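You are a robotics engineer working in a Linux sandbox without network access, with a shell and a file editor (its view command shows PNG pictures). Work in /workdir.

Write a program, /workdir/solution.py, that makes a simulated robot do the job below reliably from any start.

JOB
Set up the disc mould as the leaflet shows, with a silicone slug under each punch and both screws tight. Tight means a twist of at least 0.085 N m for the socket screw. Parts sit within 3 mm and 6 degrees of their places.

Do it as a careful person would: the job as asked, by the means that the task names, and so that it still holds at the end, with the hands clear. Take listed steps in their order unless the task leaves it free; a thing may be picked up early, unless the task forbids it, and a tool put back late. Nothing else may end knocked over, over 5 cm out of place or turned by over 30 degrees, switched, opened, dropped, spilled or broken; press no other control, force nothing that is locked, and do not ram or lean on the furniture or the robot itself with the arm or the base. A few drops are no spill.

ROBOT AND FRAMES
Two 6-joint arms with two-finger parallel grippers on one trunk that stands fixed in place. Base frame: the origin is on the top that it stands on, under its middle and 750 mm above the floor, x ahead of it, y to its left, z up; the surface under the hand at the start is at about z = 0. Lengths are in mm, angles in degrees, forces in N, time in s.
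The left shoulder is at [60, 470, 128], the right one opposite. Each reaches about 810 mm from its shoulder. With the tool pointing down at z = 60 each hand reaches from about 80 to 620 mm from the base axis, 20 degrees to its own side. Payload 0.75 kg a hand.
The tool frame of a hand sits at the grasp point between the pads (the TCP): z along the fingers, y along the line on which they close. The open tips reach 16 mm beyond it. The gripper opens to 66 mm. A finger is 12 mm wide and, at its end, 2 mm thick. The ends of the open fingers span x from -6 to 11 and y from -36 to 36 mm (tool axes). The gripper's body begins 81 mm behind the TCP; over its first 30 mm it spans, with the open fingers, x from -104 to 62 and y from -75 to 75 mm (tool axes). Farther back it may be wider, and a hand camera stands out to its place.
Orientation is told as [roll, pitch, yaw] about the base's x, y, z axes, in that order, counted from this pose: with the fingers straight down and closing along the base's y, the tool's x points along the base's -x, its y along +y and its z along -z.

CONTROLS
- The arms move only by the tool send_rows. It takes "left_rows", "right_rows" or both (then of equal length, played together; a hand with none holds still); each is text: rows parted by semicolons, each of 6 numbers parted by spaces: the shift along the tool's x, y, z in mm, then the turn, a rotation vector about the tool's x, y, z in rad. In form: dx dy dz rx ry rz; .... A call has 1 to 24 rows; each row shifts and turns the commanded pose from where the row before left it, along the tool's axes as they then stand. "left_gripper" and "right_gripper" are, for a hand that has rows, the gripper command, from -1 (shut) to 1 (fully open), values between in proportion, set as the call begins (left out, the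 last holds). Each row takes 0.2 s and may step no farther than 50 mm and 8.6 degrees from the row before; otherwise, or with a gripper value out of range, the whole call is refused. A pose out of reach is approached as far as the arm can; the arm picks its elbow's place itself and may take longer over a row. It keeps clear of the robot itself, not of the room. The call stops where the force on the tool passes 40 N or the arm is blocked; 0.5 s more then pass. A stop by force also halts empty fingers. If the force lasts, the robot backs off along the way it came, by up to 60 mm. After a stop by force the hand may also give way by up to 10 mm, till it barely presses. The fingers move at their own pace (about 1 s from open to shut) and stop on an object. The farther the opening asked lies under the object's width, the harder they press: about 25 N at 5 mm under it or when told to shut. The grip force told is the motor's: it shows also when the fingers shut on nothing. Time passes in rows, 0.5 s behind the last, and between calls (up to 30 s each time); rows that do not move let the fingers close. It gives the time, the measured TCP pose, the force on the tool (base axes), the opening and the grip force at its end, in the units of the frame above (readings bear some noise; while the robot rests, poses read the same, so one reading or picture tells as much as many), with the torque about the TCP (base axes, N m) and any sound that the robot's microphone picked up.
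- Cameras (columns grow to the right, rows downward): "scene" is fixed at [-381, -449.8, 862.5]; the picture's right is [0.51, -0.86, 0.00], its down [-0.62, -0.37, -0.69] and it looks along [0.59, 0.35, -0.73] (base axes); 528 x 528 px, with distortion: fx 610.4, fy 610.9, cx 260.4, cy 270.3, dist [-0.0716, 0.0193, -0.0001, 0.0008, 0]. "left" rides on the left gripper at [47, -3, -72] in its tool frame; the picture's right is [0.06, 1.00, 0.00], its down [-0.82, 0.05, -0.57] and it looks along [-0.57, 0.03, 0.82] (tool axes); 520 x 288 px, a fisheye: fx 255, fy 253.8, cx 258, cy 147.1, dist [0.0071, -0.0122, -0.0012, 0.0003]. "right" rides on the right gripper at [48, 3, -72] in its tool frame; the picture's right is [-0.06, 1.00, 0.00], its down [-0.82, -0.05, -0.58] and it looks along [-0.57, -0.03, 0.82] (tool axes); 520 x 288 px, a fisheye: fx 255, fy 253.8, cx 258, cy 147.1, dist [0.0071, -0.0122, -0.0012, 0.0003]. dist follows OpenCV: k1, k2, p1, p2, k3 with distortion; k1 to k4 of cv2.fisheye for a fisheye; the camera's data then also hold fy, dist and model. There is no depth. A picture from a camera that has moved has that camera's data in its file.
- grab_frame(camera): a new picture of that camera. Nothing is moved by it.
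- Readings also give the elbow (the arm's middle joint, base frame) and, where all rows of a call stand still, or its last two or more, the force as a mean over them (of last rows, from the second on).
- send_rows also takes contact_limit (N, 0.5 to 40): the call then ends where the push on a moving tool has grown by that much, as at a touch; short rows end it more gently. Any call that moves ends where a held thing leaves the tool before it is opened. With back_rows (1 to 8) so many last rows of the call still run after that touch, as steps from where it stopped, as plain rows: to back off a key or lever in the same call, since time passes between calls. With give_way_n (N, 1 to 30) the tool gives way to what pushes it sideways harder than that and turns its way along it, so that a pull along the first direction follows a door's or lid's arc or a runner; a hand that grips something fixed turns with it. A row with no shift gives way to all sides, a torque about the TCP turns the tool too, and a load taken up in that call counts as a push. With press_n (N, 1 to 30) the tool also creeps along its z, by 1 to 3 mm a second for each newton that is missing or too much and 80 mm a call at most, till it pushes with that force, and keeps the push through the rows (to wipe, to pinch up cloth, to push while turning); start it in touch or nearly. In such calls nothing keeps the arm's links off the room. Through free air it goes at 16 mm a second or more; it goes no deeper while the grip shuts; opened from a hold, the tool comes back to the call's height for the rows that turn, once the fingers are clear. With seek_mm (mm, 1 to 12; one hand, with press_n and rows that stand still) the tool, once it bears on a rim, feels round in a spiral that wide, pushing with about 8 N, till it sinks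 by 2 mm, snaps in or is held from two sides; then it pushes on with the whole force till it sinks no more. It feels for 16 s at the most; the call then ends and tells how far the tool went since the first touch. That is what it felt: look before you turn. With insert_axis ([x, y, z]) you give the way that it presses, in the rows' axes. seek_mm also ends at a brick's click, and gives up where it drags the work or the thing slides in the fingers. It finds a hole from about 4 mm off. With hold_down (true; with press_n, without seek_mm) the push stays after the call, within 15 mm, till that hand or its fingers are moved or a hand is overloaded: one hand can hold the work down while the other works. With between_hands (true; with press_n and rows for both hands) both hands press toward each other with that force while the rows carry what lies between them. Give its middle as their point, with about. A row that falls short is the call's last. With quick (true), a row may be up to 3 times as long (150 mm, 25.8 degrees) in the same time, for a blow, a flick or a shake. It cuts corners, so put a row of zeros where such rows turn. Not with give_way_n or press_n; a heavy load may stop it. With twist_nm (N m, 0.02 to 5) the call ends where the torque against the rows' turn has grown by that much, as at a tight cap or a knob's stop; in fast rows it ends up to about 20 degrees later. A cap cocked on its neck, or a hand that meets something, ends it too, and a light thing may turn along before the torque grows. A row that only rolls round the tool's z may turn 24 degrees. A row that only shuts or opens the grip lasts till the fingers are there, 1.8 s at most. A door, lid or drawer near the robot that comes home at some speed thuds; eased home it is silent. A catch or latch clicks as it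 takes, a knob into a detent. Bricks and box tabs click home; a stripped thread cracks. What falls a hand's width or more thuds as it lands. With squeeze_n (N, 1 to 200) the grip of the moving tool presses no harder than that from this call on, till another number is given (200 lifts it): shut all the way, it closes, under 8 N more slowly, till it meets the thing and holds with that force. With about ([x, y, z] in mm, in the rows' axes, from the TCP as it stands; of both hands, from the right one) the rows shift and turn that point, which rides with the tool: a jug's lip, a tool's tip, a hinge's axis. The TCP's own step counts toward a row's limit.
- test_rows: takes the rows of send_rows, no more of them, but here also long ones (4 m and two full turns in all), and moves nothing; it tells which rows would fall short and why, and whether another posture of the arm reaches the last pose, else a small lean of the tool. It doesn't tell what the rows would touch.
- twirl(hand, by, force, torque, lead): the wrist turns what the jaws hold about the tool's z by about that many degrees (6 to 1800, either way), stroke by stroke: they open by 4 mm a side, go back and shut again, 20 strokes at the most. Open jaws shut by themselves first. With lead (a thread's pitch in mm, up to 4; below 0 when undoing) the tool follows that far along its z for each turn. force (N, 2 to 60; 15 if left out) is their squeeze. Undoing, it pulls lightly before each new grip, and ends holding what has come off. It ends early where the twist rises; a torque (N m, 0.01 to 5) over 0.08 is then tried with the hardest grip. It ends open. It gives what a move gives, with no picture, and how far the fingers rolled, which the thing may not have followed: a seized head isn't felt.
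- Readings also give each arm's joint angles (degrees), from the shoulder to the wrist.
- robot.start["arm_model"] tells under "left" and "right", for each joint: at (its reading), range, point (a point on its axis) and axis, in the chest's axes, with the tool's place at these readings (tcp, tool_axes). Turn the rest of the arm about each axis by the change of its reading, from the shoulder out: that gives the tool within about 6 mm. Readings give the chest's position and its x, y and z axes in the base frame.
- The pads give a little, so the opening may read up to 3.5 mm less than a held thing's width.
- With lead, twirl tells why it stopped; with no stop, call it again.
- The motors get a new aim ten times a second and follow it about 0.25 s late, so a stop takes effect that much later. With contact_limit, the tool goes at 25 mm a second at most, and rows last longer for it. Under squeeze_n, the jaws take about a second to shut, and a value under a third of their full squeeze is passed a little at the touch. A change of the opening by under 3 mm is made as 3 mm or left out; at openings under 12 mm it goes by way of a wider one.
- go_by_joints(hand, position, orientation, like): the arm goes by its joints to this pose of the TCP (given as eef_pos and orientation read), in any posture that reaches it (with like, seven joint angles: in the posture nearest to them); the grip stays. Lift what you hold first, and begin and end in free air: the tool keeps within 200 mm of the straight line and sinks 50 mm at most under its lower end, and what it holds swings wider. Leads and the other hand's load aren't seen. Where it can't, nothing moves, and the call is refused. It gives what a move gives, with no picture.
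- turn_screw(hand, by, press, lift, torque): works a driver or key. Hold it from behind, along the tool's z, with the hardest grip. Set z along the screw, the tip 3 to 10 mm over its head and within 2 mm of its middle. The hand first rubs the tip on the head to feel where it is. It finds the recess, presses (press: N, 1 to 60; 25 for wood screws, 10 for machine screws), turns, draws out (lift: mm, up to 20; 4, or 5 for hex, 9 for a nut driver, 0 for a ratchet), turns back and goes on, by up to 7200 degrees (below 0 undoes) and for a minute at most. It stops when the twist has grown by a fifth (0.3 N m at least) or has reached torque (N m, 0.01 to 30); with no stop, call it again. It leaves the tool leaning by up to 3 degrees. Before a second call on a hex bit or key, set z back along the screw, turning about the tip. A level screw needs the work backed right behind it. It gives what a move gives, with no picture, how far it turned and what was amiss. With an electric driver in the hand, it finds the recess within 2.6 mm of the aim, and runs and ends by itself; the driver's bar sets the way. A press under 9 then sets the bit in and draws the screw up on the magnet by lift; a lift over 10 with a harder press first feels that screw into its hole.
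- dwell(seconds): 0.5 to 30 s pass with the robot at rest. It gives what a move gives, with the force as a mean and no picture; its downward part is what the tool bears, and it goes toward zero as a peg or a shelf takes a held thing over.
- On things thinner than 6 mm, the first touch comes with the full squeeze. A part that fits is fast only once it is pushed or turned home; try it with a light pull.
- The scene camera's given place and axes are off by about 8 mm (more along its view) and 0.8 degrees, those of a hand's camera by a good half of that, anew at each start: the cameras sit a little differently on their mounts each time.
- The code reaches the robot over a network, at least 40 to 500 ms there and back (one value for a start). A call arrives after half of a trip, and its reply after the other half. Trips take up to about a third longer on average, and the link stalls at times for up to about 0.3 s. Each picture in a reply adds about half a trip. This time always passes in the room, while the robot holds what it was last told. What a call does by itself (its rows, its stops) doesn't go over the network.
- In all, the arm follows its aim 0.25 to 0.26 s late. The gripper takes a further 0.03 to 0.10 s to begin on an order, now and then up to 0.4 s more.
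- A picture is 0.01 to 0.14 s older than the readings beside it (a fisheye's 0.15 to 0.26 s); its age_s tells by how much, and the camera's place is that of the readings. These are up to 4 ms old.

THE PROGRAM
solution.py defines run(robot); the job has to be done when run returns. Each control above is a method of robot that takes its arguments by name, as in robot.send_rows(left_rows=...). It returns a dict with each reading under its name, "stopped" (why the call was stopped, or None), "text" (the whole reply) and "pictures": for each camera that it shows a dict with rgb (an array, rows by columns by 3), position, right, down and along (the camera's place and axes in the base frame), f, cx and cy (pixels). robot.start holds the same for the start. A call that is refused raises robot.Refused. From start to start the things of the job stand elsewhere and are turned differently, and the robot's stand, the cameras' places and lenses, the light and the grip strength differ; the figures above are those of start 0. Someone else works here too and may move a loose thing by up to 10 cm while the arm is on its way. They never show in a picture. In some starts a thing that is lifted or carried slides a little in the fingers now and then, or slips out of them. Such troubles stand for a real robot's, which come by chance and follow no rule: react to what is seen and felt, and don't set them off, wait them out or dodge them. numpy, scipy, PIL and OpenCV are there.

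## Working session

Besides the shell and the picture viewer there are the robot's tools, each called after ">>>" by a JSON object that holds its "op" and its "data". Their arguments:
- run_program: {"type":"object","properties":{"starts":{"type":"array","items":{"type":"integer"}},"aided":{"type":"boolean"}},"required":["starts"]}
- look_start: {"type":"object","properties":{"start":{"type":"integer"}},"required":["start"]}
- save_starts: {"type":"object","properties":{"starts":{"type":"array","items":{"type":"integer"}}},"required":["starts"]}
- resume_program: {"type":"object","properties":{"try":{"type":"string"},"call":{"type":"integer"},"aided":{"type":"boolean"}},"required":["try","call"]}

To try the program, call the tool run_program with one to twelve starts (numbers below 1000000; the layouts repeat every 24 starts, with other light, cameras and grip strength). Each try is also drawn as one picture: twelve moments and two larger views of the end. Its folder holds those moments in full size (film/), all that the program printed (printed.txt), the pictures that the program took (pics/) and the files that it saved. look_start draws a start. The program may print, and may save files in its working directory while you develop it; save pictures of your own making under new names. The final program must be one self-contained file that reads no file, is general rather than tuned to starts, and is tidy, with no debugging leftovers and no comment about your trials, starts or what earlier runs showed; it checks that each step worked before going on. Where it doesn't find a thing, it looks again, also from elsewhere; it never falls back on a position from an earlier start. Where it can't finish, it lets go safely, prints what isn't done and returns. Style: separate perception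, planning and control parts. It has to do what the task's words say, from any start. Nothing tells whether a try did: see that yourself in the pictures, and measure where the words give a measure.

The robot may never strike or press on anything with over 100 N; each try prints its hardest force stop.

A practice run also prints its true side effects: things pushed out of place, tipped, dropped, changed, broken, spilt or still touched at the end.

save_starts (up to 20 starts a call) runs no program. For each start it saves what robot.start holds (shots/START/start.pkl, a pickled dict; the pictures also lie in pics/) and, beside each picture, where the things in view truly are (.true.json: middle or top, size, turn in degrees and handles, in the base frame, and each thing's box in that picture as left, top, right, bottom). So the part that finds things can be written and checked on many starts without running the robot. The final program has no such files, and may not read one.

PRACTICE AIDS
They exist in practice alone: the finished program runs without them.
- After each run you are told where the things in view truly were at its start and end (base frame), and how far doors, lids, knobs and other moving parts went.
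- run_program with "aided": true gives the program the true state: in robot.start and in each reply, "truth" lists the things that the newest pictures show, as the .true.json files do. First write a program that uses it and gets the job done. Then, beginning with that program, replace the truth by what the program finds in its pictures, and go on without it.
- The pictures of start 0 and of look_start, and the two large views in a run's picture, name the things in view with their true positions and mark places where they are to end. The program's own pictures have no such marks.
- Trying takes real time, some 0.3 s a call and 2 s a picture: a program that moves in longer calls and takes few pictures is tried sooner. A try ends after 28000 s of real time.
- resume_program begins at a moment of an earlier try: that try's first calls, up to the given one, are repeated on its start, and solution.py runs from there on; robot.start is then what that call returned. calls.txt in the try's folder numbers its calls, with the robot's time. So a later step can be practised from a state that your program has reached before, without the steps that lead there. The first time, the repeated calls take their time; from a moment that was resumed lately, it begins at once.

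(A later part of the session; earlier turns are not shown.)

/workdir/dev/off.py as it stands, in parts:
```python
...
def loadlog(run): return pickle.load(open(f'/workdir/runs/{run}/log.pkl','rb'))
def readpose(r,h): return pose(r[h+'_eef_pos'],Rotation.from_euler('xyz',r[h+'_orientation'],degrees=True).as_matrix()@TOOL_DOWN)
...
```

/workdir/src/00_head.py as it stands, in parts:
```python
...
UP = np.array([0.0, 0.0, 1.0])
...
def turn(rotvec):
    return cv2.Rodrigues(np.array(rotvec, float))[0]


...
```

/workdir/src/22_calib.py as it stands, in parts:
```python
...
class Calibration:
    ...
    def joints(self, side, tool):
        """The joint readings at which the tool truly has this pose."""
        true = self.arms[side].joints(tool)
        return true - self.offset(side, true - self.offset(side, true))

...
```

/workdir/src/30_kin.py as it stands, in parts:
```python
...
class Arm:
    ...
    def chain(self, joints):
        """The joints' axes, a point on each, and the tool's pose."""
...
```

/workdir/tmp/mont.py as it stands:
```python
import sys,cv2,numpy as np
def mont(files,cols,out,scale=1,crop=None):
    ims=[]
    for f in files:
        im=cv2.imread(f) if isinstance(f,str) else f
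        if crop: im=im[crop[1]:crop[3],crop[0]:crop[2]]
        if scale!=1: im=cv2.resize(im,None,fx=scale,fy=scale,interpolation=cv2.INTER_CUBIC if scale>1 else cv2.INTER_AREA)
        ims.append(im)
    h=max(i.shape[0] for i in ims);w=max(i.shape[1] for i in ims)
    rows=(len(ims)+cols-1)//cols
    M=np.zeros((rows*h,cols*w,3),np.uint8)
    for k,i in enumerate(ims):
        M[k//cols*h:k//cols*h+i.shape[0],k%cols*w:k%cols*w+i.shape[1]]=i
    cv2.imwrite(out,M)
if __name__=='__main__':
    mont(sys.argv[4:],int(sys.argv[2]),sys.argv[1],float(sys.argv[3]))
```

```bash
cd /workdir && cat src/00_head.py src/10_shapes.py
```

```text
"""Sets up the disc mould: inserts, retainer plate, screws, slugs, punches, pillars, press plate, thermometer.

Parts of the file:
  shapes      what the parts and the robot measure
  perception  shapes fitted to the pictures of the hand cameras, and the arms calibrated from them
  planning    kinematics, clearances, choice of grasps and paths
  control     moves, grips and insertions
  job         the leaflet's steps, each one checked

Lengths are in mm. Poses are 4 x 4 matrices; a_b is the pose of frame b in frame a.
"""
import itertools
from dataclasses import dataclass, field

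import cv2
import numpy as np
from numpy.linalg import inv, norm
from scipy.spatial.transform import Rotation

UP = np.array([0.0, 0.0, 1.0])
TOOL_DOWN = np.diag([-1.0, 1.0, -1.0])


class Trouble(Exception):
    """A step did not work."""


def pose(position=(0, 0, 0), rotation=None):
    matrix = np.eye(4)
    matrix[:3, 3] = position
    if rotation is not None:
        matrix[:3, :3] = rotation
    return matrix


def turn(rotvec):
    return cv2.Rodrigues(np.array(rotvec, float))[0]


def rotvec_of(rotation):
    return Rotation.from_matrix(rotation).as_rotvec()


def flat_pose(x, y, yaw=0.0, z=0.0):
    """An upright pose; yaw in degrees."""
    return pose((x, y, z), turn(UP * np.radians(yaw)))


def yaw_of(matrix):
    return np.degrees(np.arctan2(matrix[1, 0], matrix[0, 0]))


def tilt_of(matrix):
    return np.degrees(np.arccos(np.clip(matrix[2, 2], -1, 1)))


def wrap(degrees, period=360.0):
    return (degrees + period / 2) % period - period / 2


def step_pose(step):
    """The pose of a shift and a rotation vector."""
    return pose(step[:3], turn(step[3:6]))


def step_of(matrix):
    return np.r_[matrix[:3, 3], rotvec_of(matrix[:3, :3])]


def pose_gap(a, b):
    """Shift and turn, in their parent's axes, that take pose b to pose a."""
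    return np.r_[a[:3, 3] - b[:3, 3], rotvec_of(a[:3, :3] @ b[:3, :3].T)]


def shifted(matrix, shift):
    return pose(shift) @ matrix


def carry(matrix, points):
    return np.asarray(points, float) @ matrix[:3, :3].T + matrix[:3, 3]


# ======================================================================================================
# Shapes
# ======================================================================================================

def ring(x, y, z, radius, count):
    """Points and tangents of a level circle."""
    angle = (np.arange(count) + 0.5) * 2 * np.pi / count
    cos, sin, one = np.cos(angle), np.sin(angle), np.ones(count)
    return np.c_[x + radius * cos, y + radius * sin, z * one], np.c_[-sin, cos, 0 * one]


def line(start, end, count):
    """Points and tangents of a straight edge."""
    start, span = np.array(start, float), np.subtract(end, start, dtype=float)
    share = (np.arange(count) + 0.5) / count
    return start + share[:, None] * span, np.tile(span / norm(span), (count, 1))


def join(curves):
    return np.vstack([c[0] for c in curves]), np.vstack([c[1] for c in curves])


def sight_span(start, end, low, high):
    """The shares of sight lines, from start to end, between which one coordinate lies within low..high."""
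    run = np.where(np.abs(end - start) < 1e-9, 1e-9, end - start)
    a, b = (low - start) / run, (high - start) / run
    return np.minimum(a, b), np.maximum(a, b)


@dataclass(frozen=True)
class Round:
    """A turned part, standing on z = 0: cylinders (radius, from z, to z), and the radius of a bore in its top."""
    name: str
    colour: str
    steps: tuple
    bore: float = 0.0

    @property
    def height(self):
        return self.steps[-1][2]

    @property
    def radius(self):
        return max(step[0] for step in self.steps)

    def top_edges(self):
        radii = [r for r in (self.steps[-1][0], self.bore) if r]
        return join([ring(0, 0, self.height, r, 24) for r in radii])

    def edges(self, eye):
        """The edges that an eye at this place of the part's frame can see."""
        curves = [ring(0, 0, self.height, self.bore, 36)] if self.bore else []
        bearing, distance = np.arctan2(eye[1], eye[0]), norm(eye[:2])
        for radius, low, high in self.steps:
            count = int(np.clip(4 * radius, 20, 48))
            curves += [ring(0, 0, low, radius, count), ring(0, 0, high, radius, count)]
            if distance > 1.3 * radius:
                for angle in bearing + np.arccos(radius / distance) * np.array([-1, 1]):
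                    x, y = radius * np.cos(angle), radius * np.sin(angle)
                    curves.append(line((x, y, low), (x, y, high), int(np.clip((high - low) / 2.5, 2, 30))))
        points, tangents = join(curves)
        seen = ~self.hides(points, eye, -0.05)
        return points[seen], tangents[seen]

    def hides(self, points, eye, swell):
        hidden = np.zeros(len(points), bool)
        run = (eye - points)[:, :2]
        nearest = -(points[:, :2] * run).sum(1) / ((run ** 2).sum(1) + 1e-9)
        for radius, low, high in self.steps:
            first, last = sight_span(points[:, 2], eye[2], low - swell, high + swell)
            first, last = np.maximum(first, 0), np.minimum(last, 1)
            share = np.clip(nearest, first, np.maximum(first, last))
            hidden |= (first < last) & (norm(points[:, :2] + share[:, None] * run, axis=1) < radius + swell)
        return hidden

    def face(self):
        """Points of the top face."""
        outer = self.steps[-1][0]
        radii = [(outer + self.bore) / 2] if self.bore else [0.3 * outer, 0.65 * outer]
        return join([ring(0, 0, self.height, r, 16) for r in radii])[0]

    def surround(self, margin):
        """Points of the ground around it."""
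        return ring(0, 0, 0, self.radius + margin, 24)[0]

    def skin(self):
        """Points all over it."""
        return np.vstack([ring(0, 0, z, r, 8)[0] for r, low, high in self.steps
                          for z in np.linspace(low, high, int((high - low) / 15) + 2)])

    def distance(self, points):
        out = norm(points[:, :2], axis=1)
        return np.min([np.hypot(np.maximum(out - r, 0), np.maximum(np.maximum(low - points[:, 2], points[:, 2] - high), 0))
                       for r, low, high in self.steps], axis=0)


@dataclass(frozen=True)
class Block:
    """A flat part, lying on z = 0 about its middle, with holes (x, y, radius) in its top."""
    name: str
    colour: str
    length: float
    width: float
    height: float
    holes: tuple = ()

    def corners(self, z, margin=0.0):
        x, y = self.length / 2 + margin, self.width / 2 + margin
        return np.array([(x, y, z), (-x, y, z), (-x, -y, z), (x, -y, z)])

    def rim(self, z, spacing, margin=0.0):
        corners = self.corners(z, margin)
        return [line(a, b, int(norm(b - a) / spacing) + 1) for a, b in zip(corners, np.roll(corners, -1, 0))]

    def top_edges(self):
        return join(self.rim(self.height, 8) + [ring(x, y, self.height, r, 16) for x, y, r in self.holes if r > 5])

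    def edges(self, eye):
        return join(self.rim(self.height, 3.5)
                    + [ring(x, y, self.height, r, int(np.clip(3.5 * r, 12, 40))) for x, y, r in self.holes])

    def hides(self, points, eye, swell):
        half = np.array([self.length, self.width, self.height]) / 2
        middle = UP * half
        first, last = sight_span(points, eye, middle - half - swell, middle + half + swell)
        return np.maximum(first.max(1), 0) < np.minimum(last.min(1), 1)

    def face(self):
        x, y = np.meshgrid(np.linspace(-0.46, 0.46, 13) * self.length, np.linspace(-0.38, 0.38, 4) * self.width)
        points = np.c_[x.ravel(), y.ravel(), np.full(x.size, self.height)]
        for x, y, radius in self.holes:
            points = points[norm(points[:, :2] - (x, y), axis=1) > radius + 2]
        return points

    def surround(self, margin):
        return join(self.rim(0, 15, margin))[0]

    def skin(self):
        return join(self.rim(0, 20) + self.rim(self.height, 20) + [(self.corners(0), self.corners(0))])[0]

    def distance(self, points):
        half = np.array([self.length, self.width, self.height]) / 2
        return norm(np.maximum(np.abs(points - UP * half) - half, 0), axis=1)


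def holes(places, radius, shift=0.0):
    return tuple((x + shift, y, radius) for x, y in places)


# Places in the bolster's frame; its x runs toward the thermometer's end.
POCKETS = ((-48.0, 0.0), (-12.0, 0.0), (24.0, 0.0))
SCREW_HOLES = ((-80.0, -13.0), (56.0, 13.0))
PILLAR_HOLES = ((-80.0, 13.0), (56.0, -13.0))
THERMOMETER_HOLE = (88.0, 0.0)
PLATE_MIDDLE = (-12.0, 0.0)

BOLSTER = Block("bolster", "steel", 200.0, 66.0, 28.0, holes(POCKETS, 15.2) + holes(PILLAR_HOLES, 6.1)
                + holes(SCREW_HOLES, 2.6) + holes([THERMOMETER_HOLE], 3.0))
RETAINER = Block("retainer plate", "red", 160.0, 50.0, 12.0, holes(POCKETS, 13.5, 12) + holes(PILLAR_HOLES, 7.0, 12)
                 + holes(SCREW_HOLES, 3.5, 12))
PRESS_PLATE = Block("press plate", "blue", 160.0, 50.0, 12.0, holes(PILLAR_HOLES, 7.0, 12))
RACK = Block("rack", "beige", 230.0, 36.0, 26.0)
INSERT = Round("insert", "steel", ((15.0, 0.0, 16.0), (13.0, 16.0, 40.0)), bore=10.0)
SLUG = Round("slug", "white", ((8.5, 0.0, 11.0),))
PUNCH = Round("punch", "brass", ((9.5, 0.0, 19.0), (12.5, 19.0, 27.0)))
SCREW = Round("screw", "black", ((3.0, 0.0, 20.0), (5.0, 20.0, 26.0)))
PILLAR = Round("pillar", "steel", ((6.0, 0.0, 80.0),))
THERMOMETER = Round("thermometer", "white", ((2.5, 0.0, 38.0), (15.0, 38.0, 47.0)))


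class Fingers:
    """The fingers in the tool's frame. Their y is counted outward from the half opening."""

    TIP_NEAR = np.array([8.47, 0.22, 16.7])
    TIP_FAR = np.array([-1.52, -0.09, 15.76])
    ROOT_FAR = np.array([-21.83, 5.59, -40.0])
    BACK_NEAR = np.array([17.15, 22.87, -30.0])

    def __init__(self, opening):
        self.opening = opening

    def both(self, points):
        return [np.multiply(points, (1, side, 1)) + (0, side * self.opening / 2, 0) for side in (-1, 1)]

    def edges(self, eye):
        curves = []
        for near, far, root, back in self.both([self.TIP_NEAR, self.TIP_FAR, self.ROOT_FAR, self.BACK_NEAR]):
            curves += [line(0.85 * near + 0.15 * far, 0.15 * near + 0.85 * far, 8), line(far, root, 30),
                       line(near, 0.4 * near + 0.6 * back, 24)]
        return join(curves)

    def outlines(self):
        """For each finger, its outline from the back over the tip to the root."""
        near, far, root, back = self.TIP_NEAR, self.TIP_FAR, self.ROOT_FAR, self.BACK_NEAR
        return self.both([back, (back + near) / 2, near, far, (far + root) / 2, root, 1.3 * root - 0.3 * far])


@dataclass(eq=False)
class Thing:
    """A shape at a pose."""
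    shape: object
    pose: np.ndarray

    @property
    def place(self):
        return self.pose[:3, 3]
```

```bash
cd /workdir && cat src/20_picture.py src/22_calib.py src/30_kin.py
```

```text
# ======================================================================================================
# Perception: pictures, and shapes fitted to their edges
# ======================================================================================================

class Picture:
    """A picture of a hand camera, with the arm's joints and the fingers' opening at that moment."""

    def __init__(self, data, side, joints, opening):
        self.side, self.joints, self.opening = side, joints, opening
        self.focal = np.array([data["f"], data["fy"]])
        self.centre = np.array([data["cx"], data["cy"]])
        self.distortion = np.asarray(data["dist"], float)
        self.rgb = cv2.GaussianBlur(np.asarray(data["rgb"], np.float32), (0, 0), 0.7)
        rows, columns = self.rgb.shape[:2]
        self.clear = np.zeros((rows, columns), np.uint8)
        cv2.circle(self.clear, (columns // 2, rows // 2), columns // 2 - 4, 1, -1)
        self.clear[:3] = self.clear[-3:] = 0

    def bend(self, angle):
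        k, square = self.distortion, angle ** 2
        return 1 + square * (k[0] + square * (k[1] + square * (k[2] + square * k[3])))

    def project(self, points):
        out = np.hypot(points[..., 0], points[..., 1]) + 1e-9
        angle = np.minimum(np.arctan2(out, points[..., 2]), 1.6)
        return self.centre + self.focal * points[..., :2] * (angle * self.bend(angle) / out)[..., None]

    def rays(self, pixels):
        flat = (pixels - self.centre) / self.focal
        bent = norm(flat, axis=-1, keepdims=True) + 1e-9
        angle = bent
        for _ in range(5):
            angle = bent / self.bend(angle)
        return np.concatenate([flat / bent * np.sin(angle), np.cos(angle)], axis=-1)

    def mask_fingers(self, tool_camera):
        covered = np.zeros_like(self.clear)
        rows, columns = covered.shape
        for outline, edge in zip(Fingers(self.opening).outlines(), (-40, columns + 40)):
            pixels = self.project(carry(inv(tool_camera), outline))
            knuckle = pixels[0, 1] - 14
            pixels = np.r_[pixels, [(edge, rows + 100), (edge, knuckle), (pixels[0, 0], knuckle)]]
            cv2.fillPoly(covered, [np.round(pixels).astype(np.int32)], 1)
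        self.clear[cv2.dilate(covered, np.ones((5, 5))) > 0] = 0

    def shows(self, pixels):
        column, row = np.round(pixels[..., 0]).astype(int), np.round(pixels[..., 1]).astype(int)
        rows, columns = self.clear.shape
        return self.clear[np.clip(row, 0, rows - 1), np.clip(column, 0, columns - 1)] > 0

    def sample(self, pixels, image=None):
        """Values at pixels, which come as rows of points."""
        pixels = np.asarray(pixels, np.float32)
        return cv2.remap(self.rgb if image is None else image, pixels[..., 0], pixels[..., 1], cv2.INTER_CUBIC,
                         borderMode=cv2.BORDER_REPLICATE)

    def edges_across(self, pixels, normals, reach, keep=3):
        """Offsets along the normals, and strengths (0 to 1), of the strongest edges near each pixel."""
        offsets = np.arange(-np.ceil(reach) - 1, np.ceil(reach) + 1.01, 0.5)
        tangents = normals[:, ::-1] * (1, -1)
        profile = np.mean([self.sample((pixels + side * tangents)[:, None] + offsets[:, None] * normals[:, None])
                           for side in (-1, 0, 1)], axis=0)
        slope = norm(profile[:, 2:] - profile[:, :-2], axis=2)
        before, here, after = slope[:, :-2], slope[:, 1:-1], slope[:, 2:]
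        peaks = np.where((here > before) & (here >= after), here, 0)
        within = np.clip(0.5 * (before - after) / np.minimum(before - 2 * here + after, -1e-6), -0.5, 0.5)
        best = np.argsort(-peaks, axis=1)[:, :keep]
        strength = np.take_along_axis(peaks, best, 1) ** 2
        return offsets[2:-2][best] + 0.5 * np.take_along_axis(within, best, 1), strength / (strength + 7.0 ** 2)


@dataclass
class Fit:
    """A part's pose in the camera's frame. The information is that of a small step in the part's own frame."""
    pose: np.ndarray
    score: float = 0.0
    seen: float = 0.0
    information: np.ndarray = field(default_factory=lambda: np.zeros((6, 6)))


def spread(shift, degrees):
    """The covariance of a small step, from standard deviations."""
    return np.diag(np.r_[np.broadcast_to(shift, 3), np.radians(np.broadcast_to(degrees, 3))] ** 2)


def adjoint(a_b):
    """Maps a small step in frame b to the same motion as a step in frame a."""
    rotation = a_b[:3, :3]
    return np.block([[rotation, np.cross(a_b[:3, 3], rotation.T).T], [np.zeros((3, 3)), rotation]])


def spread_in(a_b, covariance):
    """A covariance given in frame b, seen in frame a."""
    return adjoint(a_b) @ covariance @ adjoint(a_b).T


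def visible_edges(picture, shape, camera_part, blockers):
    """The shape's edge points that the picture shows, their pixels and normals, and their share of all its edges."""
    part_camera = inv(camera_part)
    points, tangents = shape.edges(part_camera[:3, 3])
    in_camera = carry(camera_part, points)
    pixels = picture.project(in_camera)
    seen = picture.shows(pixels)
    for blocker in blockers:
        blocker_camera = inv(blocker.pose)
        seen &= ~blocker.shape.hides(carry(blocker_camera, in_camera), blocker_camera[:3, 3], BLOCKER_SWELL)
    along = picture.project(carry(camera_part, points[seen] + 0.1 * tangents[seen])) - pixels[seen]
    normals = along[:, ::-1] * (1, -1) / (norm(along, axis=1, keepdims=True) + 1e-12)
    return points[seen], pixels[seen], normals, seen.mean()


BLOCKER_SWELL = 1.0
COARSE = (7.0, 5.0, 3.5, 2.2, 1.4, 1.0, 0.8)
FINE = (3.0, 2.0, 1.3, 0.9, 0.8)


def fit_shape(picture, shape, guess, covariance, widths=FINE, blockers=(), start=None):
    """Moves a shape from its guessed pose until its edges lie on the picture's, searching ever more narrowly.

    The covariance tells how far the guess may be off. Blockers are things in the camera's frame that hide edges.
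    """
    current, prior = guess if start is None else start, inv(covariance)
    nudges = np.array([0.01] * 3 + [1e-4] * 3)
    for width in widths:
        points, pixels, normals, seen = visible_edges(picture, shape, current, blockers)
        if len(points) < 10:
            return Fit(current)
        offsets, strength = picture.edges_across(pixels, normals, max(3.0, 2 * width))

        def slide(at):
            return ((picture.project(carry(at, points)) - pixels) * normals).sum(1)

        slopes = np.stack([slide(current @ step_pose(step)) for step in np.diag(nudges)], 1) / nudges
        for _ in range(3):
            misses = offsets - slide(current)[:, None]
            weights = strength * np.exp(-0.5 * (misses / width) ** 2)
            weights /= (weights.sum(1, keepdims=True) + 0.15) * (1.5 * width) ** 2
            information = slopes.T @ (slopes * weights.sum(1)[:, None])
            pull = slopes.T @ (weights * misses).sum(1) - prior @ step_of(inv(guess) @ current)
            current = current @ step_pose(np.linalg.solve(information + prior, pull))
    return Fit(current, (strength * np.exp(-0.5 * misses ** 2)).max(1).mean(), seen, information)


def fit_around(picture, shape, guess, covariance, shifts, widths=FINE, blockers=()):
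    """The best fit among those that start from these shifts of the guess, given in the part's frame."""
    fits = [fit_shape(picture, shape, guess, covariance, widths, blockers, guess @ pose(shift)) for shift in shifts]
    return max(fits, key=lambda fit: fit.score * min(fit.seen, 0.5))


def star(radius, count=6):
    """No shift, and shifts of this length in all level directions."""
    return np.vstack([np.zeros(3), ring(0, 0, 0, radius, count)[0]])


# ======================================================================================================
# Perception: where the hands truly are
# ======================================================================================================

MOUNT_SPREAD = ((2.6, 2.6, 5.5), 0.45)
READING_SPREAD = spread(0.35, 0.12)


def fit_mount(pictures, tool_camera):
    """The camera's true pose on the gripper and its covariance, from the fingers in its pictures."""
    covariance = spread(*MOUNT_SPREAD)
    guess = inv(tool_camera)
    fits = [fit_around(picture, Fingers(picture.opening), guess, covariance, star(3.5), COARSE) for picture in pictures]
    best = max(fits, key=lambda fit: fit.score)
    if best.score < 0.5:
        raise Trouble("the hand camera does not show the fingers")
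    fits = [fit_shape(picture, Fingers(picture.opening), guess, covariance, start=best.pose) for picture in pictures]
    fits = [fit for fit in fits if fit.score > 0.85 * best.score]
    step = np.mean([step_of(inv(best.pose) @ fit.pose) for fit in fits], axis=0)
    return inv(best.pose @ step_pose(step)), inv(inv(covariance) + 2 * best.information)


@dataclass
class Sighting:
    """A flat part on the bench, as one picture shows it."""
    side: str
    joints: np.ndarray
    fit: Fit
    landmark: Thing


class Calibration:
    """Turns joint readings into true poses. It learns the arms' errors from flat parts seen from several places.

    Per arm it estimates six joint offsets, the sag of shoulder and elbow, and a small step of the camera's mount.
    """

    SIZE = 14

    def __init__(self, arms):
        self.arms = arms
        self.errors = {side: np.zeros(self.SIZE) for side in arms}
        self.mounts, self.priors = {}, {}
        self.sightings = []

    def set_mount(self, side, tool_camera, covariance):
        self.mounts[side] = tool_camera
        prior = np.diag(np.r_[1.2, 0.8, 0.8, 3.0, 1.5, 2.0, 0.5, 0.5, np.ones(6)] ** 2)
        prior[8:, 8:] = covariance
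        self.priors[side] = inv(prior)

    def mount(self, side):
        return step_pose(self.errors[side][8:]) @ self.mounts[side]

    def error_map(self, side, joints):
        """The joints' errors per unit of the first eight estimated values."""
        _, points, _ = self.arms[side].chain(joints)
        levers = [norm((points[4] - points[k])[:2]) / 300 - typical for k, typical in ((1, 1.3), (2, 0.9))]
        return np.c_[np.eye(6), np.eye(6)[:, 1:3] * levers]

    def offset(self, side, joints):
        return self.error_map(side, joints) @ self.errors[side][:8]

    def tool(self, side, joints):
        """The true pose of the tool at these joint readings."""
        return self.arms[side].tool(joints + self.offset(side, joints))

    def camera(self, picture):
        return self.tool(picture.side, picture.joints) @ self.mount(picture.side)

    def joints(self, side, tool):
        """The joint readings at which the tool truly has this pose."""
        true = self.arms[side].joints(tool)
        return true - self.offset(side, true - self.offset(side, true))

    def add(self, picture, fit, landmark):
        self.sightings.append(Sighting(picture.side, picture.joints, fit, landmark))
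        for _ in range(2):
            self.improve()

    def improve(self):
        """One Gauss-Newton step on the arms' errors and the landmarks' places."""
        landmarks = list({id(s.landmark): s.landmark for s in self.sightings}.values())
        first = {side: k * self.SIZE for k, side in enumerate(self.arms)}
        base = self.SIZE * len(self.arms)
        size = base + 3 * len(landmarks)
        normal, pull = 1e-6 * np.eye(size), np.zeros(size)
        for side, prior in self.priors.items():
            own = slice(first[side], first[side] + self.SIZE)
            normal[own, own] += prior
            pull[own] -= prior @ self.errors[side]
        for sighting in self.sightings:
            side, error_map = sighting.side, self.error_map(sighting.side, sighting.joints)
            true = sighting.joints + error_map @ self.errors[side][:8]
            tool_part = self.mount(side) @ sighting.fit.pose
            seen = self.arms[side].tool(true) @ tool_part
            miss = step_of(inv(sighting.landmark.pose) @ seen)
            slopes = np.zeros((6, size))
            by_joints = np.kron(np.eye(2), seen[:3, :3].T) @ self.arms[side].jacobian(true, seen[:3, 3])
            slopes[:, first[side]:first[side] + self.SIZE] = np.c_[by_joints @ error_map, adjoint(inv(tool_part))]
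            at = base + 3 * landmarks.index(sighting.landmark)
            slopes[(0, 1, 5), (at, at + 1, at + 2)] = -1
            weight = inv(inv(sighting.fit.information + inv(spread(50, 20))) + spread_in(inv(tool_part), READING_SPREAD))
            weight /= 1 + miss @ weight @ miss / 60 * (len(self.sightings) > 6)
            normal += slopes.T @ weight @ slopes
            pull -= slopes.T @ weight @ miss
        step = np.linalg.solve(normal, pull)
        for side in self.arms:
            self.errors[side] += step[first[side]:first[side] + self.SIZE]
        for landmark, (x, y, yaw) in zip(landmarks, step[base:].reshape(-1, 3)):
            landmark.pose = landmark.pose @ flat_pose(x, y, np.degrees(yaw))


# ======================================================================================================
# Planning: kinematics
# ======================================================================================================

class Arm:
    """Kinematics of one arm. Joints, in degrees: waist, shoulder, elbow, forearm roll, wrist pitch, wrist roll."""

    UPPER = np.array([59.55, 0.0, 300.0])
    FOREARM = 300.0
    HAND = 199.7
    LOW = np.array([-170.0, -100.0, 22.0, -100.0, 12.0, -171.0])
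    HIGH = np.array([170.0, 66.0, 165.0, 100.0, 122.0, 171.0])

    def __init__(self, side):
        self.sign = 1 if side == "right" else -1
        self.shoulder = np.array([60.0, -470.0 * self.sign, 128.0])

    def chain(self, joints):
        """The joints' axes, a point on each, and the tool's pose."""
        s = self.sign
        local_axes = ((0, 0, s), (0, 1, 0), (0, 1, 0), (s, 0, 0), (0, 1, 0), (s, 0, 0))
        links = ((0, 0, 0), self.UPPER, (self.FOREARM, 0, 0), (0, 0, 0), (0, 0, 0), (self.HAND, 0, 0))
        rotation, point, axes, points = np.eye(3), self.shoulder, [], []
        for angle, axis, link in zip(np.radians(joints - np.array([0, 0, 90, 0, 0, 0])), local_axes, links):
            axes.append(rotation @ axis)
            points.append(point)
            rotation = rotation @ turn(np.multiply(axis, angle))
            point = point + rotation @ link
        return np.array(axes), np.array(points), pose(point, rotation @ turn((0, np.pi / 2, 0)))

    def tool(self, joints):
        return self.chain(joints)[2]

    def jacobian(self, joints, point=None):
        """Shift of a point on the tool and turn of the tool, per degree of each joint."""
        axes, points, tool = self.chain(joints)
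        point = tool[:3, 3] if point is None else point
        return np.radians(np.vstack([np.cross(axes, point - points).T, axes.T]))

    def joints(self, tool):
        """Joints for a tool pose, with the elbow up and the wrist bent down; stretched where out of reach."""
        wrist = tool[:3, 3] - self.HAND * tool[:3, 2] - self.shoulder
        azimuth = np.arctan2(wrist[1], wrist[0])
        upper, span = norm(self.UPPER), norm(wrist)
        at_shoulder = np.arccos(np.clip((upper ** 2 + span ** 2 - self.FOREARM ** 2) / (2 * upper * span), -1, 1))
        at_elbow = np.arccos(np.clip((upper ** 2 + self.FOREARM ** 2 - span ** 2) / (2 * upper * self.FOREARM), -1, 1))
        crank = np.arctan2(self.UPPER[0], self.UPPER[2])
        shoulder = np.pi / 2 - np.arcsin(wrist[2] / span) - at_shoulder - crank
        elbow = np.pi - at_elbow + crank
        forearm = turn(UP * azimuth) @ turn((0, shoulder + elbow - np.pi / 2, 0))
        m = forearm.T @ tool[:3, :3] @ turn((0, -np.pi / 2, 0))
        wrist_joints = (self.sign * np.arctan2(m[1, 0], -m[2, 0]), np.arccos(np.clip(m[0, 0], -1, 1)),
                        self.sign * np.arctan2(m[0, 1], m[0, 2]))
        return np.degrees(np.r_[self.sign * azimuth, shoulder, elbow, wrist_joints])

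    def margin(self, joints):
        """Degrees to the nearest joint limit."""
        return min((joints - self.LOW).min(), (self.HIGH - joints).min())

    def overhang(self, joints):
        """How far the top of the upper arm leans out behind the shoulder, away from the bench's middle."""
        return -self.UPPER[2] * np.sin(np.radians(joints[1])) * np.sin(np.radians(joints[0]))
```

```bash
cd /workdir && cat dev/off.py dev/t1.py dev/survey_dev.py dev/util.py; cat solution.py | tail -60
```

```text
"""offline helpers on top of the src modules"""
import glob,pickle,sys,time
sys.path.insert(0,'/workdir/tmp')
from mont import mont
for f in sorted(glob.glob('/workdir/src/[0-4]*.py')): exec(compile(open(f).read(),f,'exec'))
np.set_printoptions(precision=2,suppress=True,linewidth=200)
def loadlog(run): return pickle.load(open(f'/workdir/runs/{run}/log.pkl','rb'))
def readpose(r,h): return pose(r[h+'_eef_pos'],Rotation.from_euler('xyz',r[h+'_orientation'],degrees=True).as_matrix()@TOOL_DOWN)
ARMS={h:Arm(h) for h in('left','right')}
def mkpic(e):
    h=e['h'];p=Picture(e['pic'],h,ARMS[h].joints(readpose(e['r'],h)),e['r'][h+'_finger_gap']);p.raw=e['pic']['rgb'];p.tag=e['tag'];return p
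def nominal(d,h):
    p=d['start']['pictures'][h];return inv(readpose(d['start'],h))@pose(p['position'],Rotation.from_matrix(np.c_[p['right'],p['down'],p['along']]).as_matrix())
def canvas(p,s=2): return cv2.resize(p.raw[...,::-1].copy(),None,fx=s,fy=s,interpolation=cv2.INTER_CUBIC)
def dots(im,px,s=2,col=(0,255,255)):
    for u in px: cv2.circle(im,(int((u[0]+.5)*s),int((u[1]+.5)*s)),0 if s<4 else 1,col,-1)
    return im
def overlay(p,shape,cp,s=2,im=None,col=(0,255,255),blockers=()):
    return dots(canvas(p,s) if im is None else im,visible_edges(p,shape,cp,blockers)[1],s,col)
def crop(p,cp,shape,half=45,s=4,draw=True,blockers=()):
    c=p.project(carry(cp,[[0,0,shape.height*.7]]))[0];im=overlay(p,shape,cp,s,blockers=blockers) if draw else canvas(p,s)
    return cv2.getRectSubPix(im,(2*half*s,2*half*s),(float(c[0]*s),float(c[1]*s)))
def alltruth(d):
    T={}
    for t in d['start']['truth']+[t for e in d['log'] for t in (e.get('truth') or [])]: T[(t['name'],tuple(t['centre']))]=t
    return list(T.values())
def tpose(t): return flat_pose(t['centre'][0],t['centre'][1],t['yaw'],t['foot_top_z'][0])
from dev.off import *
def calibrate(d,verbose=True):
    cal=Calibration(ARMS);pics=[mkpic(e) for e in d['log'] if e['kind']=='pic'];T=alltruth(d)
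    for h in ARMS:
        m,c=fit_mount([p for p in pics if p.side==h][:3],nominal(d,h));cal.set_mount(h,m,c)
    for p in pics:p.mask_fingers(cal.mount(p.side))
    lm={}
    for name,shape,tags in(('mould bolster',BOLSTER,('bol',)),('retainer plate',RETAINER,('near','far')),('press plate',PRESS_PLATE,('near','far'))):
        t=[t for t in T if t['name']==name][0];L=lm[name]=Thing(shape,tpose(t))
        for p in pics:
            if p.tag not in tags or (shape is not BOLSTER and p.side=='right'):continue
            g=inv(cal.camera(p))@L.pose;n=sum(s.side==p.side for s in cal.sightings)
            cov=spread_in(inv(g),spread(8,3))
            f=fit_around(p,shape,g,cov,np.vstack([star(8),star(17,10),star(26,14)]) if n<2 else star(4,3),COARSE)
            if f.score>.6 and f.seen>.4:
                e0=step_of(inv(g)@f.pose);cal.add(p,f,L);e1=step_of(inv(L.pose)@cal.camera(p)@f.pose)
                if verbose:print(name[:5],p.side,'%.2f %.2f'%(f.score,f.seen),e0*[1,1,1,57,57,57],e1*[1,1,1,57,57,57])
        if verbose:print(name,L.place,yaw_of(L.pose),t['centre'],t['yaw'])
    return cal,pics,lm,T
if __name__=='__main__':
  for i,run in enumerate(sys.argv[1:]):
    cal,pics,lm,T=calibrate(loadlog(run),i==0)
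    for h in ARMS:print(h,cal.errors[h][:8],cal.errors[h][8:]*[1,1,1,57,57,57])
    print([ (L.place[:2]-[t for t in T if t['name']==n][0]['centre'][:2]).round(1).tolist() for n,L in lm.items()])
    pickle.dump(({h:(cal.errors[h],cal.mounts[h]) for h in ARMS},{n:L.pose for n,L in lm.items()}),open(f'tmp/cal_{run}.pkl','wb'))
import pickle
LOG=[]
class DevHand:
    def __init__(s,robot,h):
        s.robot=robot;s.h=h;s.arm=Arm(h);s.r=robot.start;s.cmd=s.read()
        s.r=robot.go_by_joints(hand=h,position=s.r[h+'_eef_pos'],orientation=s.r[h+'_orientation'])
    def read(s): return pose(s.r[s.h+'_eef_pos'],Rotation.from_euler('xyz',s.r[s.h+'_orientation'],degrees=True).as_matrix()@TOOL_DOWN)
    def goj(s,q1):
        q0=s.arm.joints(s.cmd);n=1
        while True:
            Ts=[s.cmd]+[s.arm.tool(q0+(q1-q0)*(i+1)/n) for i in range(n)]
            rows=np.array([step_of(inv(a)@b) for a,b in zip(Ts,Ts[1:])])
            if norm(rows[:,:3],axis=1).max()<40 and norm(rows[:,3:],axis=1).max()<.145:break
            n+=1
        rows=np.r_[rows,np.zeros((1,6))]
        for i in range(0,len(rows),24):
            s.r=s.robot.send_rows(**{s.h+'_rows':';'.join(' '.join('%.5f'%v for v in r) for r in rows[i:i+24])})
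            if s.r['stopped']:print('STOP',s.h,q1,s.r['stopped'])
        s.cmd=Ts[-1]
    def go(s,T): s.goj(s.arm.joints(T))
    def pic(s,tag):
        r=s.robot.grab_frame(camera=s.h);LOG.append(dict(kind='pic',tag=tag,h=s.h,r=s.r,pic=r['pictures'][s.h],truth=r.get('truth'),cmd=s.cmd))
def tool_at(p,yaw,lean): return pose(p,turn(UP*np.radians(yaw))@turn((0,-np.radians(lean),0))@TOOL_DOWN)
def run(robot):
    H={h:DevHand(robot,h) for h in('left','right')}
    b=np.array([t for t in robot.start['truth'] if t['name']=='mould bolster'][0]['centre'])
    try:
        for h,A in H.items(): A.goj(np.array([35,-8,100,0,112,0.]))
        for h,A in H.items():
            sg=A.arm.sign
            for w in (35,65,95): A.goj(np.array([w,-8,105,0,112,0.]));A.pic('near')
            for w in (85,68,52): A.goj(np.array([w,12,90,0,92,0.]));A.pic('far')
            az=np.degrees(np.arctan2(b[1]-A.arm.shoulder[1],b[0]-60));u=turn(UP*np.radians(az))[:,0]
            for dy,back,z,lean in((0,60,140,0),(-50,40,120,0),(45,30,120,5),(0,70,110,20)):
                A.go(tool_at(np.r_[b[:2],0]-u*back+UP*z,az+dy*sg,lean));A.pic('bol')
            A.goj(np.array([35,-8,100,0,112,0.]))
    finally: pickle.dump(dict(log=LOG,start=robot.start),open('log.pkl','wb'))
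import pickle,sys,cv2,numpy as np,json,glob
from scipy.spatial.transform import Rotation as Rot
from scipy.optimize import least_squares
sys.path.insert(0,'/workdir/tmp')
from mont import mont
np.set_printoptions(precision=2,suppress=True,linewidth=200)
R0=np.diag([-1.,1,-1])
def R_of(rpy): return Rot.from_euler('xyz',rpy,degrees=True).as_matrix()@R0
def proj(p,X):
    X=np.atleast_2d(X);r=np.hypot(X[:,0],X[:,1])+1e-9;t=np.arctan2(r,X[:,2]);k=p['dist']
    d=t*(1+k[0]*t**2+k[1]*t**4+k[2]*t**6+k[3]*t**8)/r
    return np.c_[p['cx']+p['f']*d*X[:,0],p['cy']+p['fy']*d*X[:,1]]
def rays(p,uv):
    uv=np.atleast_2d(uv).astype(float);a=(uv[:,0]-p['cx'])/p['f'];b=(uv[:,1]-p['cy'])/p['fy'];d=np.hypot(a,b)+1e-9;t=d.copy();k=p['dist']
    for i in range(6): t=d/(1+k[0]*t**2+k[1]*t**4+k[2]*t**6+k[3]*t**8)
    return np.c_[np.sin(t)*a/d,np.sin(t)*b/d,np.cos(t)]
def camRT(p):
    return Rot.from_matrix(np.c_[p['right'],p['down'],p['along']]).as_matrix(),np.array(p['position'],float)
def zoom(rgb,box,s,grid=10,gain=1):
    im=cv2.resize(np.ascontiguousarray(rgb[box[1]:box[3],box[0]:box[2],::-1]),None,fx=s,fy=s,interpolation=cv2.INTER_CUBIC)
    if gain!=1: im=(255*(im/255.)**(1/gain)).astype(np.uint8)
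    if grid:
      for x in range(-(-box[0]//grid)*grid,box[2],grid):
        X=int((x-box[0]+.5)*s);cv2.line(im,(X,0),(X,8),(0,255,255));cv2.putText(im,str(x),(X-10,20),0,.35,(0,255,255))
      for y in range(-(-box[1]//grid)*grid,box[3],grid):
        Y=int((y-box[1]+.5)*s);cv2.line(im,(0,Y),(8,Y),(0,255,255));cv2.putText(im,str(y),(10,Y+4),0,.35,(0,255,255))
    return im
def rectify(p,Rc,tc,o,ax,ay,xr,yr,s):
    xs=np.arange(xr[0],xr[1],1/s);ys=np.arange(yr[1],yr[0],-1/s)
    X,Y=np.meshgrid(xs,ys);W=np.array(o)+X[...,None]*ax+Y[...,None]*ay
    uv=proj(p,(W.reshape(-1,3)-tc)@Rc).reshape(*X.shape,2).astype(np.float32)
    return cv2.remap(np.ascontiguousarray(p['rgb'][...,::-1]),uv[...,0],uv[...,1],cv2.INTER_CUBIC)
def loadlog(run): return pickle.load(open(f'/workdir/runs/{run}/log.pkl','rb'))
    def joints(self, tool):
        """Joints for a tool pose, with the elbow up and the wrist bent down; stretched where out of reach."""
        wrist = tool[:3, 3] - self.HAND * tool[:3, 2] - self.shoulder
        azimuth = np.arctan2(wrist[1], wrist[0])
        upper, span = norm(self.UPPER), norm(wrist)
        at_shoulder = np.arccos(np.clip((upper ** 2 + span ** 2 - self.FOREARM ** 2) / (2 * upper * span), -1, 1))
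        at_elbow = np.arccos(np.clip((upper ** 2 + self.FOREARM ** 2 - span ** 2) / (2 * upper * self.FOREARM), -1, 1))
        crank = np.arctan2(self.UPPER[0], self.UPPER[2])
        shoulder = np.pi / 2 - np.arcsin(wrist[2] / span) - at_shoulder - crank
        elbow = np.pi - at_elbow + crank
        forearm = turn(UP * azimuth) @ turn((0, shoulder + elbow - np.pi / 2, 0))
        m = forearm.T @ tool[:3, :3] @ turn((0, -np.pi / 2, 0))
        wrist_joints = (self.sign * np.arctan2(m[1, 0], -m[2, 0]), np.arccos(np.clip(m[0, 0], -1, 1)),
                        self.sign * np.arctan2(m[0, 1], m[0, 2]))
        return np.degrees(np.r_[self.sign * azimuth, shoulder, elbow, wrist_joints])

    def margin(self, joints):
        """Degrees to the nearest joint limit."""
        return min((joints - self.LOW).min(), (self.HIGH - joints).min())

    def overhang(self, joints):
        """How far the top of the upper arm leans out behind the shoulder, away from the bench's middle."""
        return -self.UPPER[2] * np.sin(np.radians(joints[1])) * np.sin(np.radians(joints[0]))
import pickle
LOG=[]
class DevHand:
    def __init__(s,robot,h):
        s.robot=robot;s.h=h;s.arm=Arm(h);s.r=robot.start;s.cmd=s.read()
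        s.r=robot.go_by_joints(hand=h,position=s.r[h+'_eef_pos'],orientation=s.r[h+'_orientation'])
    def read(s): return pose(s.r[s.h+'_eef_pos'],Rotation.from_euler('xyz',s.r[s.h+'_orientation'],degrees=True).as_matrix()@TOOL_DOWN)
    def goj(s,q1):
        q0=s.arm.joints(s.cmd);n=1
        while True:
            Ts=[s.cmd]+[s.arm.tool(q0+(q1-q0)*(i+1)/n) for i in range(n)]
            rows=np.array([step_of(inv(a)@b) for a,b in zip(Ts,Ts[1:])])
            if norm(rows[:,:3],axis=1).max()<40 and norm(rows[:,3:],axis=1).max()<.145:break
            n+=1
        rows=np.r_[rows,np.zeros((1,6))]
        for i in range(0,len(rows),24):
            s.r=s.robot.send_rows(**{s.h+'_rows':';'.join(' '.join('%.5f'%v for v in r) for r in rows[i:i+24])})
            if s.r['stopped']:print('STOP',s.h,q1,s.r['stopped'])
        s.cmd=Ts[-1]
    def go(s,T): s.goj(s.arm.joints(T))
    def pic(s,tag):
        r=s.robot.grab_frame(camera=s.h);LOG.append(dict(kind='pic',tag=tag,h=s.h,r=s.r,pic=r['pictures'][s.h],truth=r.get('truth'),cmd=s.cmd))
def tool_at(p,yaw,lean): return pose(p,turn(UP*np.radians(yaw))@turn((0,-np.radians(lean),0))@TOOL_DOWN)
def run(robot):
    H={h:DevHand(robot,h) for h in('left','right')}
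    b=np.array([t for t in robot.start['truth'] if t['name']=='mould bolster'][0]['centre'])
    try:
        for h,A in H.items(): A.goj(np.array([35,-8,100,0,112,0.]))
        for h,A in H.items():
            sg=A.arm.sign
            for w in (35,65,95): A.goj(np.array([w,-8,105,0,112,0.]));A.pic('near')
            for w in (85,68,52): A.goj(np.array([w,12,90,0,92,0.]));A.pic('far')
            az=np.degrees(np.arctan2(b[1]-A.arm.shoulder[1],b[0]-60));u=turn(UP*np.radians(az))[:,0]
            for dy,back,z,lean in((0,60,140,0),(-50,40,120,0),(45,30,120,5),(0,70,110,20)):
                A.go(tool_at(np.r_[b[:2],0]-u*back+UP*z,az+dy*sg,lean));A.pic('bol')
            A.goj(np.array([35,-8,100,0,112,0.]))
    finally: pickle.dump(dict(log=LOG,start=robot.start),open('log.pkl','wb'))
```

View /workdir/start0/pics/000_scene.png

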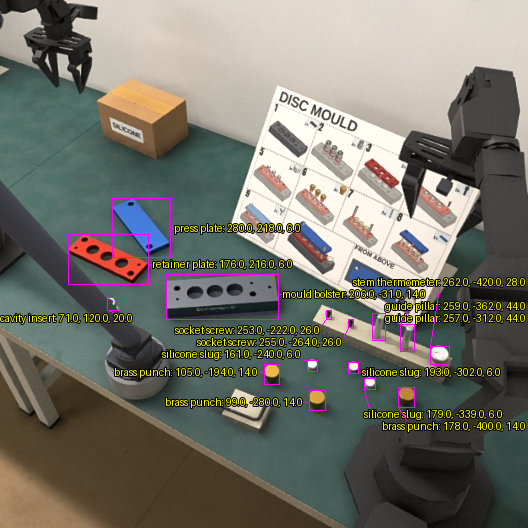

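```bash
cd /workdir && cat shots/0/pics/000_scene.true.json | head -c 5000; echo; ls runs/006_start0 runs/006_start0/film; cat tmp/mont.py
```

```text
{"time_s": 0.0, "things": [{"name": "mould bolster", "centre": [206.0, -31.0, 14.0], "size": [200.0, 66.0, 28.0], "yaw": -53.0, "tilt": 0, "foot_top_z": [0.0, 28.0], "box": [166, 274, 278, 319]}, {"name": "cavity insert", "centre": [71.0, 120.0, 20.0], "size": [30.0, 30.0, 40.0], "yaw": -108.0, "tilt": 0, "foot_top_z": [0.0, 40.0], "box": [107, 297, 119, 310]}, {"name": "silicone slug", "centre": [161.0, -240.0, 6.0], "size": [17.0, 17.0, 11.0], "yaw": -119.0, "tilt": 0, "foot_top_z": [0.0, 11.0], "box": [307, 360, 317, 371]}, {"name": "brass punch", "centre": [105.0, -194.0, 14.0], "size": [25.0, 25.0, 27.0], "yaw": -66.0, "tilt": 0, "foot_top_z": [0.0, 27.0], "box": [264, 364, 279, 384]}, {"name": "cavity insert", "centre": [74.0, 179.0, 20.0], "size": [30.0, 30.0, 40.0], "yaw": -60.0, "tilt": 0, "foot_top_z": [0.0, 40.0]}, {"name": "silicone slug", "centre": [193.0, -302.0, 6.0], "size": [17.0, 17.0, 11.0], "yaw": -57.0, "tilt": 0, "foot_top_z": [0.0, 11.0], "box": [348, 362, 358, 373]}, {"name": "brass punch", "centre": [99.0, -280.0, 14.0], "size": [25.0, 25.0, 27.0], "yaw": -79.0, "tilt": 0, "foot_top_z": [0.0, 27.0], "box": [309, 390, 325, 410]}, {"name": "silicone slug", "centre": [179.0, -339.0, 6.0], "size": [17.0, 17.0, 11.0], "yaw": -87.0, "tilt": 0, "foot_top_z": [0.0, 11.0], "box": [364, 378, 375, 389]}, {"name": "brass punch", "centre": [178.0, -400.0, 14.0], "size": [25.0, 25.0, 27.0], "yaw": -81.0, "tilt": 0, "foot_top_z": [0.0, 27.0], "box": [398, 387, 414, 407]}, {"name": "retainer plate", "centre": [176.0, 216.0, 6.0], "size": [160.0, 50.0, 12.0], "yaw": -89.0, "tilt": 0, "foot_top_z": [0.0, 12.0], "box":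 [68, 234, 148, 284]}, {"name": "press plate", "centre": [280.0, 218.0, 6.0], "size": [160.0, 50.0, 12.0], "yaw": -115.0, "tilt": 0, "foot_top_z": [0.0, 12.0], "box": [112, 198, 170, 257]}, {"name": "guide pillar", "centre": [257.0, -312.0, 44.0], "size": [12.0, 12.0, 80.0], "yaw": -88.0, "tilt": 0, "foot_top_z": [4.0, 84.0], "box": [372, 313, 385, 340]}, {"name": "guide pillar", "centre": [259.0, -362.0, 44.0], "size": [12.0, 12.0, 80.0], "yaw": -88.0, "tilt": 0, "foot_top_z": [4.0, 84.0], "box": [400, 324, 414, 351]}, {"name": "stem thermometer", "centre": [262.0, -420.0, 28.0], "size": [30.0, 30.0, 47.0], "yaw": -88.0, "tilt": 0, "foot_top_z": [4.0, 51.0], "box": [430, 346, 449, 364]}, {"name": "socket screw", "centre": [253.0, -222.0, 26.0], "size": [10.0, 10.0, 26.0], "yaw": -88.0, "tilt": 0, "foot_top_z": [13.0, 39.0], "box": [326, 310, 331, 319]}, {"name": "socket screw", "centre": [255.0, -264.0, 26.0], "size": [10.0, 10.0, 26.0], "yaw": -88.0, "tilt": 0, "foot_top_z": [13.0, 39.0], "box": [348, 319, 353, 327]}]}
runs/006_start0:
calls.txt
film
film.png
log.pkl
pics
printed.txt
solution.py

runs/006_start0/film:
00_0s.png
01_6s.png
02_12s.png
03_18s.png
04_24s.png
05_30s.png
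06_30s.png
07_37s.png
08_44s.png
09_51s.png
10_57s.png
11_60s.png
import sys,cv2,numpy as np
def mont(files,cols,out,scale=1,crop=None):
    ims=[]
    for f in files:
        im=cv2.imread(f) if isinstance(f,str) else f
        if crop: im=im[crop[1]:crop[3],crop[0]:crop[2]]
        if scale!=1: im=cv2.resize(im,None,fx=scale,fy=scale,interpolation=cv2.INTER_CUBIC if scale>1 else cv2.INTER_AREA)
        ims.append(im)
    h=max(i.shape[0] for i in ims);w=max(i.shape[1] for i in ims)
    rows=(len(ims)+cols-1)//cols
    M=np.zeros((rows*h,cols*w,3),np.uint8)
    for k,i in enumerate(ims):
        M[k//cols*h:k//cols*h+i.shape[0],k%cols*w:k%cols*w+i.shape[1]]=i
    cv2.imwrite(out,M)
if __name__=='__main__':
    mont(sys.argv[4:],int(sys.argv[2]),sys.argv[1],float(sys.argv[3]))
```

```bash
cd /workdir && cat > tmp/lag.py <<'E'
from dev.off import *
rows=[]
for run in sorted(glob.glob('runs/006_*')):
    d=loadlog(run[5:]);prev={h:np.array([35,-8,100,0,112,0.]) for h in ARMS}
    for e in d['log']:
        h=e['h'];A=ARMS[h];c=A.joints(e['cmd']);q=A.joints(readpose(e['r'],h));mv=c-prev[h];prev[h]=c
        _,P,T=A.chain(q);u=turn(UP*np.radians(q[0]*A.sign))[:,0]
        rows.append((run,h,c-q,mv,(P[2]-P[1])@u,(P[4]-P[2])@u,(T[:3,3]-P[4])@u))
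for j in range(6):
    X=[];Y=[];K=[]
    for run,h,lag,mv,a,b,c in rows:
        if abs(mv[j])>3: X.append([1,np.sign(mv[j]),a/300,b/300,c/200,np.sign(mv[j])*a/300]);Y.append(lag[j]);K.append((run[9:],h))
    X=np.array(X);Y=np.array(Y);s=np.linalg.lstsq(X,Y,rcond=None)[0];r=Y-X@s
    print(j,len(Y),s,'sd',r.std().round(3))
    if j in(0,1,2,4):
        for k in sorted(set(K)):
            m=np.array([x==k for x in K]);print('   ',k,'+',(r[m&(X[:,1]>0)]),'-',r[m&(X[:,1]<0)]) if j in(1,2) else None
E
PYTHONPATH=. python tmp/lag.py; cat runs/005_start5/printed.txt | head -70
```

```text
Traceback (most recent call last):
  File "/workdir/tmp/lag.py", line 1, in <module>
    from dev.off import *
  File "/workdir/dev/off.py", line 4, in <module>
    from mont import mont
  File "/workdir/tmp/mont.py", line 1, in <module>
    import sys,cv2,numpy as np
ModuleNotFoundError: No module named 'cv2'
```

```bash
cd /workdir && echo $PYTHONPATH; PYTHONPATH=.:$PYTHONPATH python tmp/lag.py; cat runs/005_start5/printed.txt | head -70
```

```text
0 96 [-10.26   1.05   1.17  10.19   1.28  -2.84] sd 0.165
1 63 [ 3.37  0.45 -0.3  -4.37 -0.84  0.37] sd 0.189
    ('start0', 'left') + [-0.42 -0.32 -0.12] - [-0.17]
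    ('start0', 'right') + [ 0.05 -0.02] - [-0.27]
    ('start10', 'left') + [-0.34 -0.03  0.07] - [0.09]
    ('start10', 'right') + [0.52 0.18] - [ 0.32 -0.  ]
    ('start12', 'left') + [-0.06  0.14 -0.13] - [0.]
    ('start12', 'right') + [-0.14  0.07] - [-0.07  0.1 ]
    ('start15', 'left') + [ 0.21 -0.1   0.03] - [0.19]
    ('start15', 'right') + [0.15 0.11] - [0.35 0.03]
    ('start19', 'left') + [0.23 0.07 0.24] - [-0.09]
    ('start19', 'right') + [-0.08  0.07] - [0.16 0.13]
    ('start2', 'left') + [0.26 0.04 0.09] - [0.05]
    ('start2', 'right') + [-0.13 -0.18] - [-0.6   0.09]
    ('start22', 'left') + [-0.11  0.29 -0.15] - [-0.08]
    ('start22', 'right') + [0.1  0.01] - [ 0.04 -0.03]
    ('start6', 'left') + [-0.11 -0.3   0.06] - [-0.06]
    ('start6', 'right') + [-0.13 -0.11] - [-0.16 -0.02]
2 72 [-8.74  0.27 -1.26  9.3   1.41  0.15] sd 0.28
    ('start0', 'left') + [-0.24  0.36] - [0.51 0.59 0.36]
    ('start0', 'right') + [0.09 0.13 0.51] - [0.16]
    ('start10', 'left') + [-0.54 -0.13] - [ 0.29 -0.21 -0.12]
    ('start10', 'right') + [-0.01 -0.41 -0.01] - [-0.9]
    ('start12', 'left') + [0.07 0.07] - [ 0.07 -0.39  0.26]
    ('start12', 'right') + [ 0.03 -0.01 -0.07] - [0.12]
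    ('start15', 'left') + [-0.26 -0.24] - [-0.56  0.25 -0.12]
    ('start15', 'right') + [ 0.3  -0.11 -0.24] - [0.05]
    ('start19', 'left') + [ 0.04 -0.05] - [-0.14 -0.09 -0.27]
    ('start19', 'right') + [ 0.17 -0.28 -0.11] - [0.29]
    ('start2', 'left') + [ 0.14 -0.19] - [-0.4  -0.14 -0.18]
    ('start2', 'right') + [-0.27  0.33 -0.19] - [0.26]
    ('start22', 'left') + [0.14 0.02] - [ 0.68 -0.35  0.27]
    ('start22', 'right') + [ 0.02 -0.09  0.28] - [0.03]
    ('start6', 'left') + [0.36 0.15] - [-0.33  0.06 -0.1 ]
    ('start6', 'right') + [-0.05  0.34 -0.04] - [0.03]
3 32 [-28.62  -1.53  -4.78  34.35  -8.41   0.01] sd 0.126
4 64 [ 1.91 -1.91  0.48 -4.63 -0.52 -0.48] sd 0.233
5 48 [ 25.38   0.07   4.03 -28.42  -2.47   0.21] sd 0.195
```

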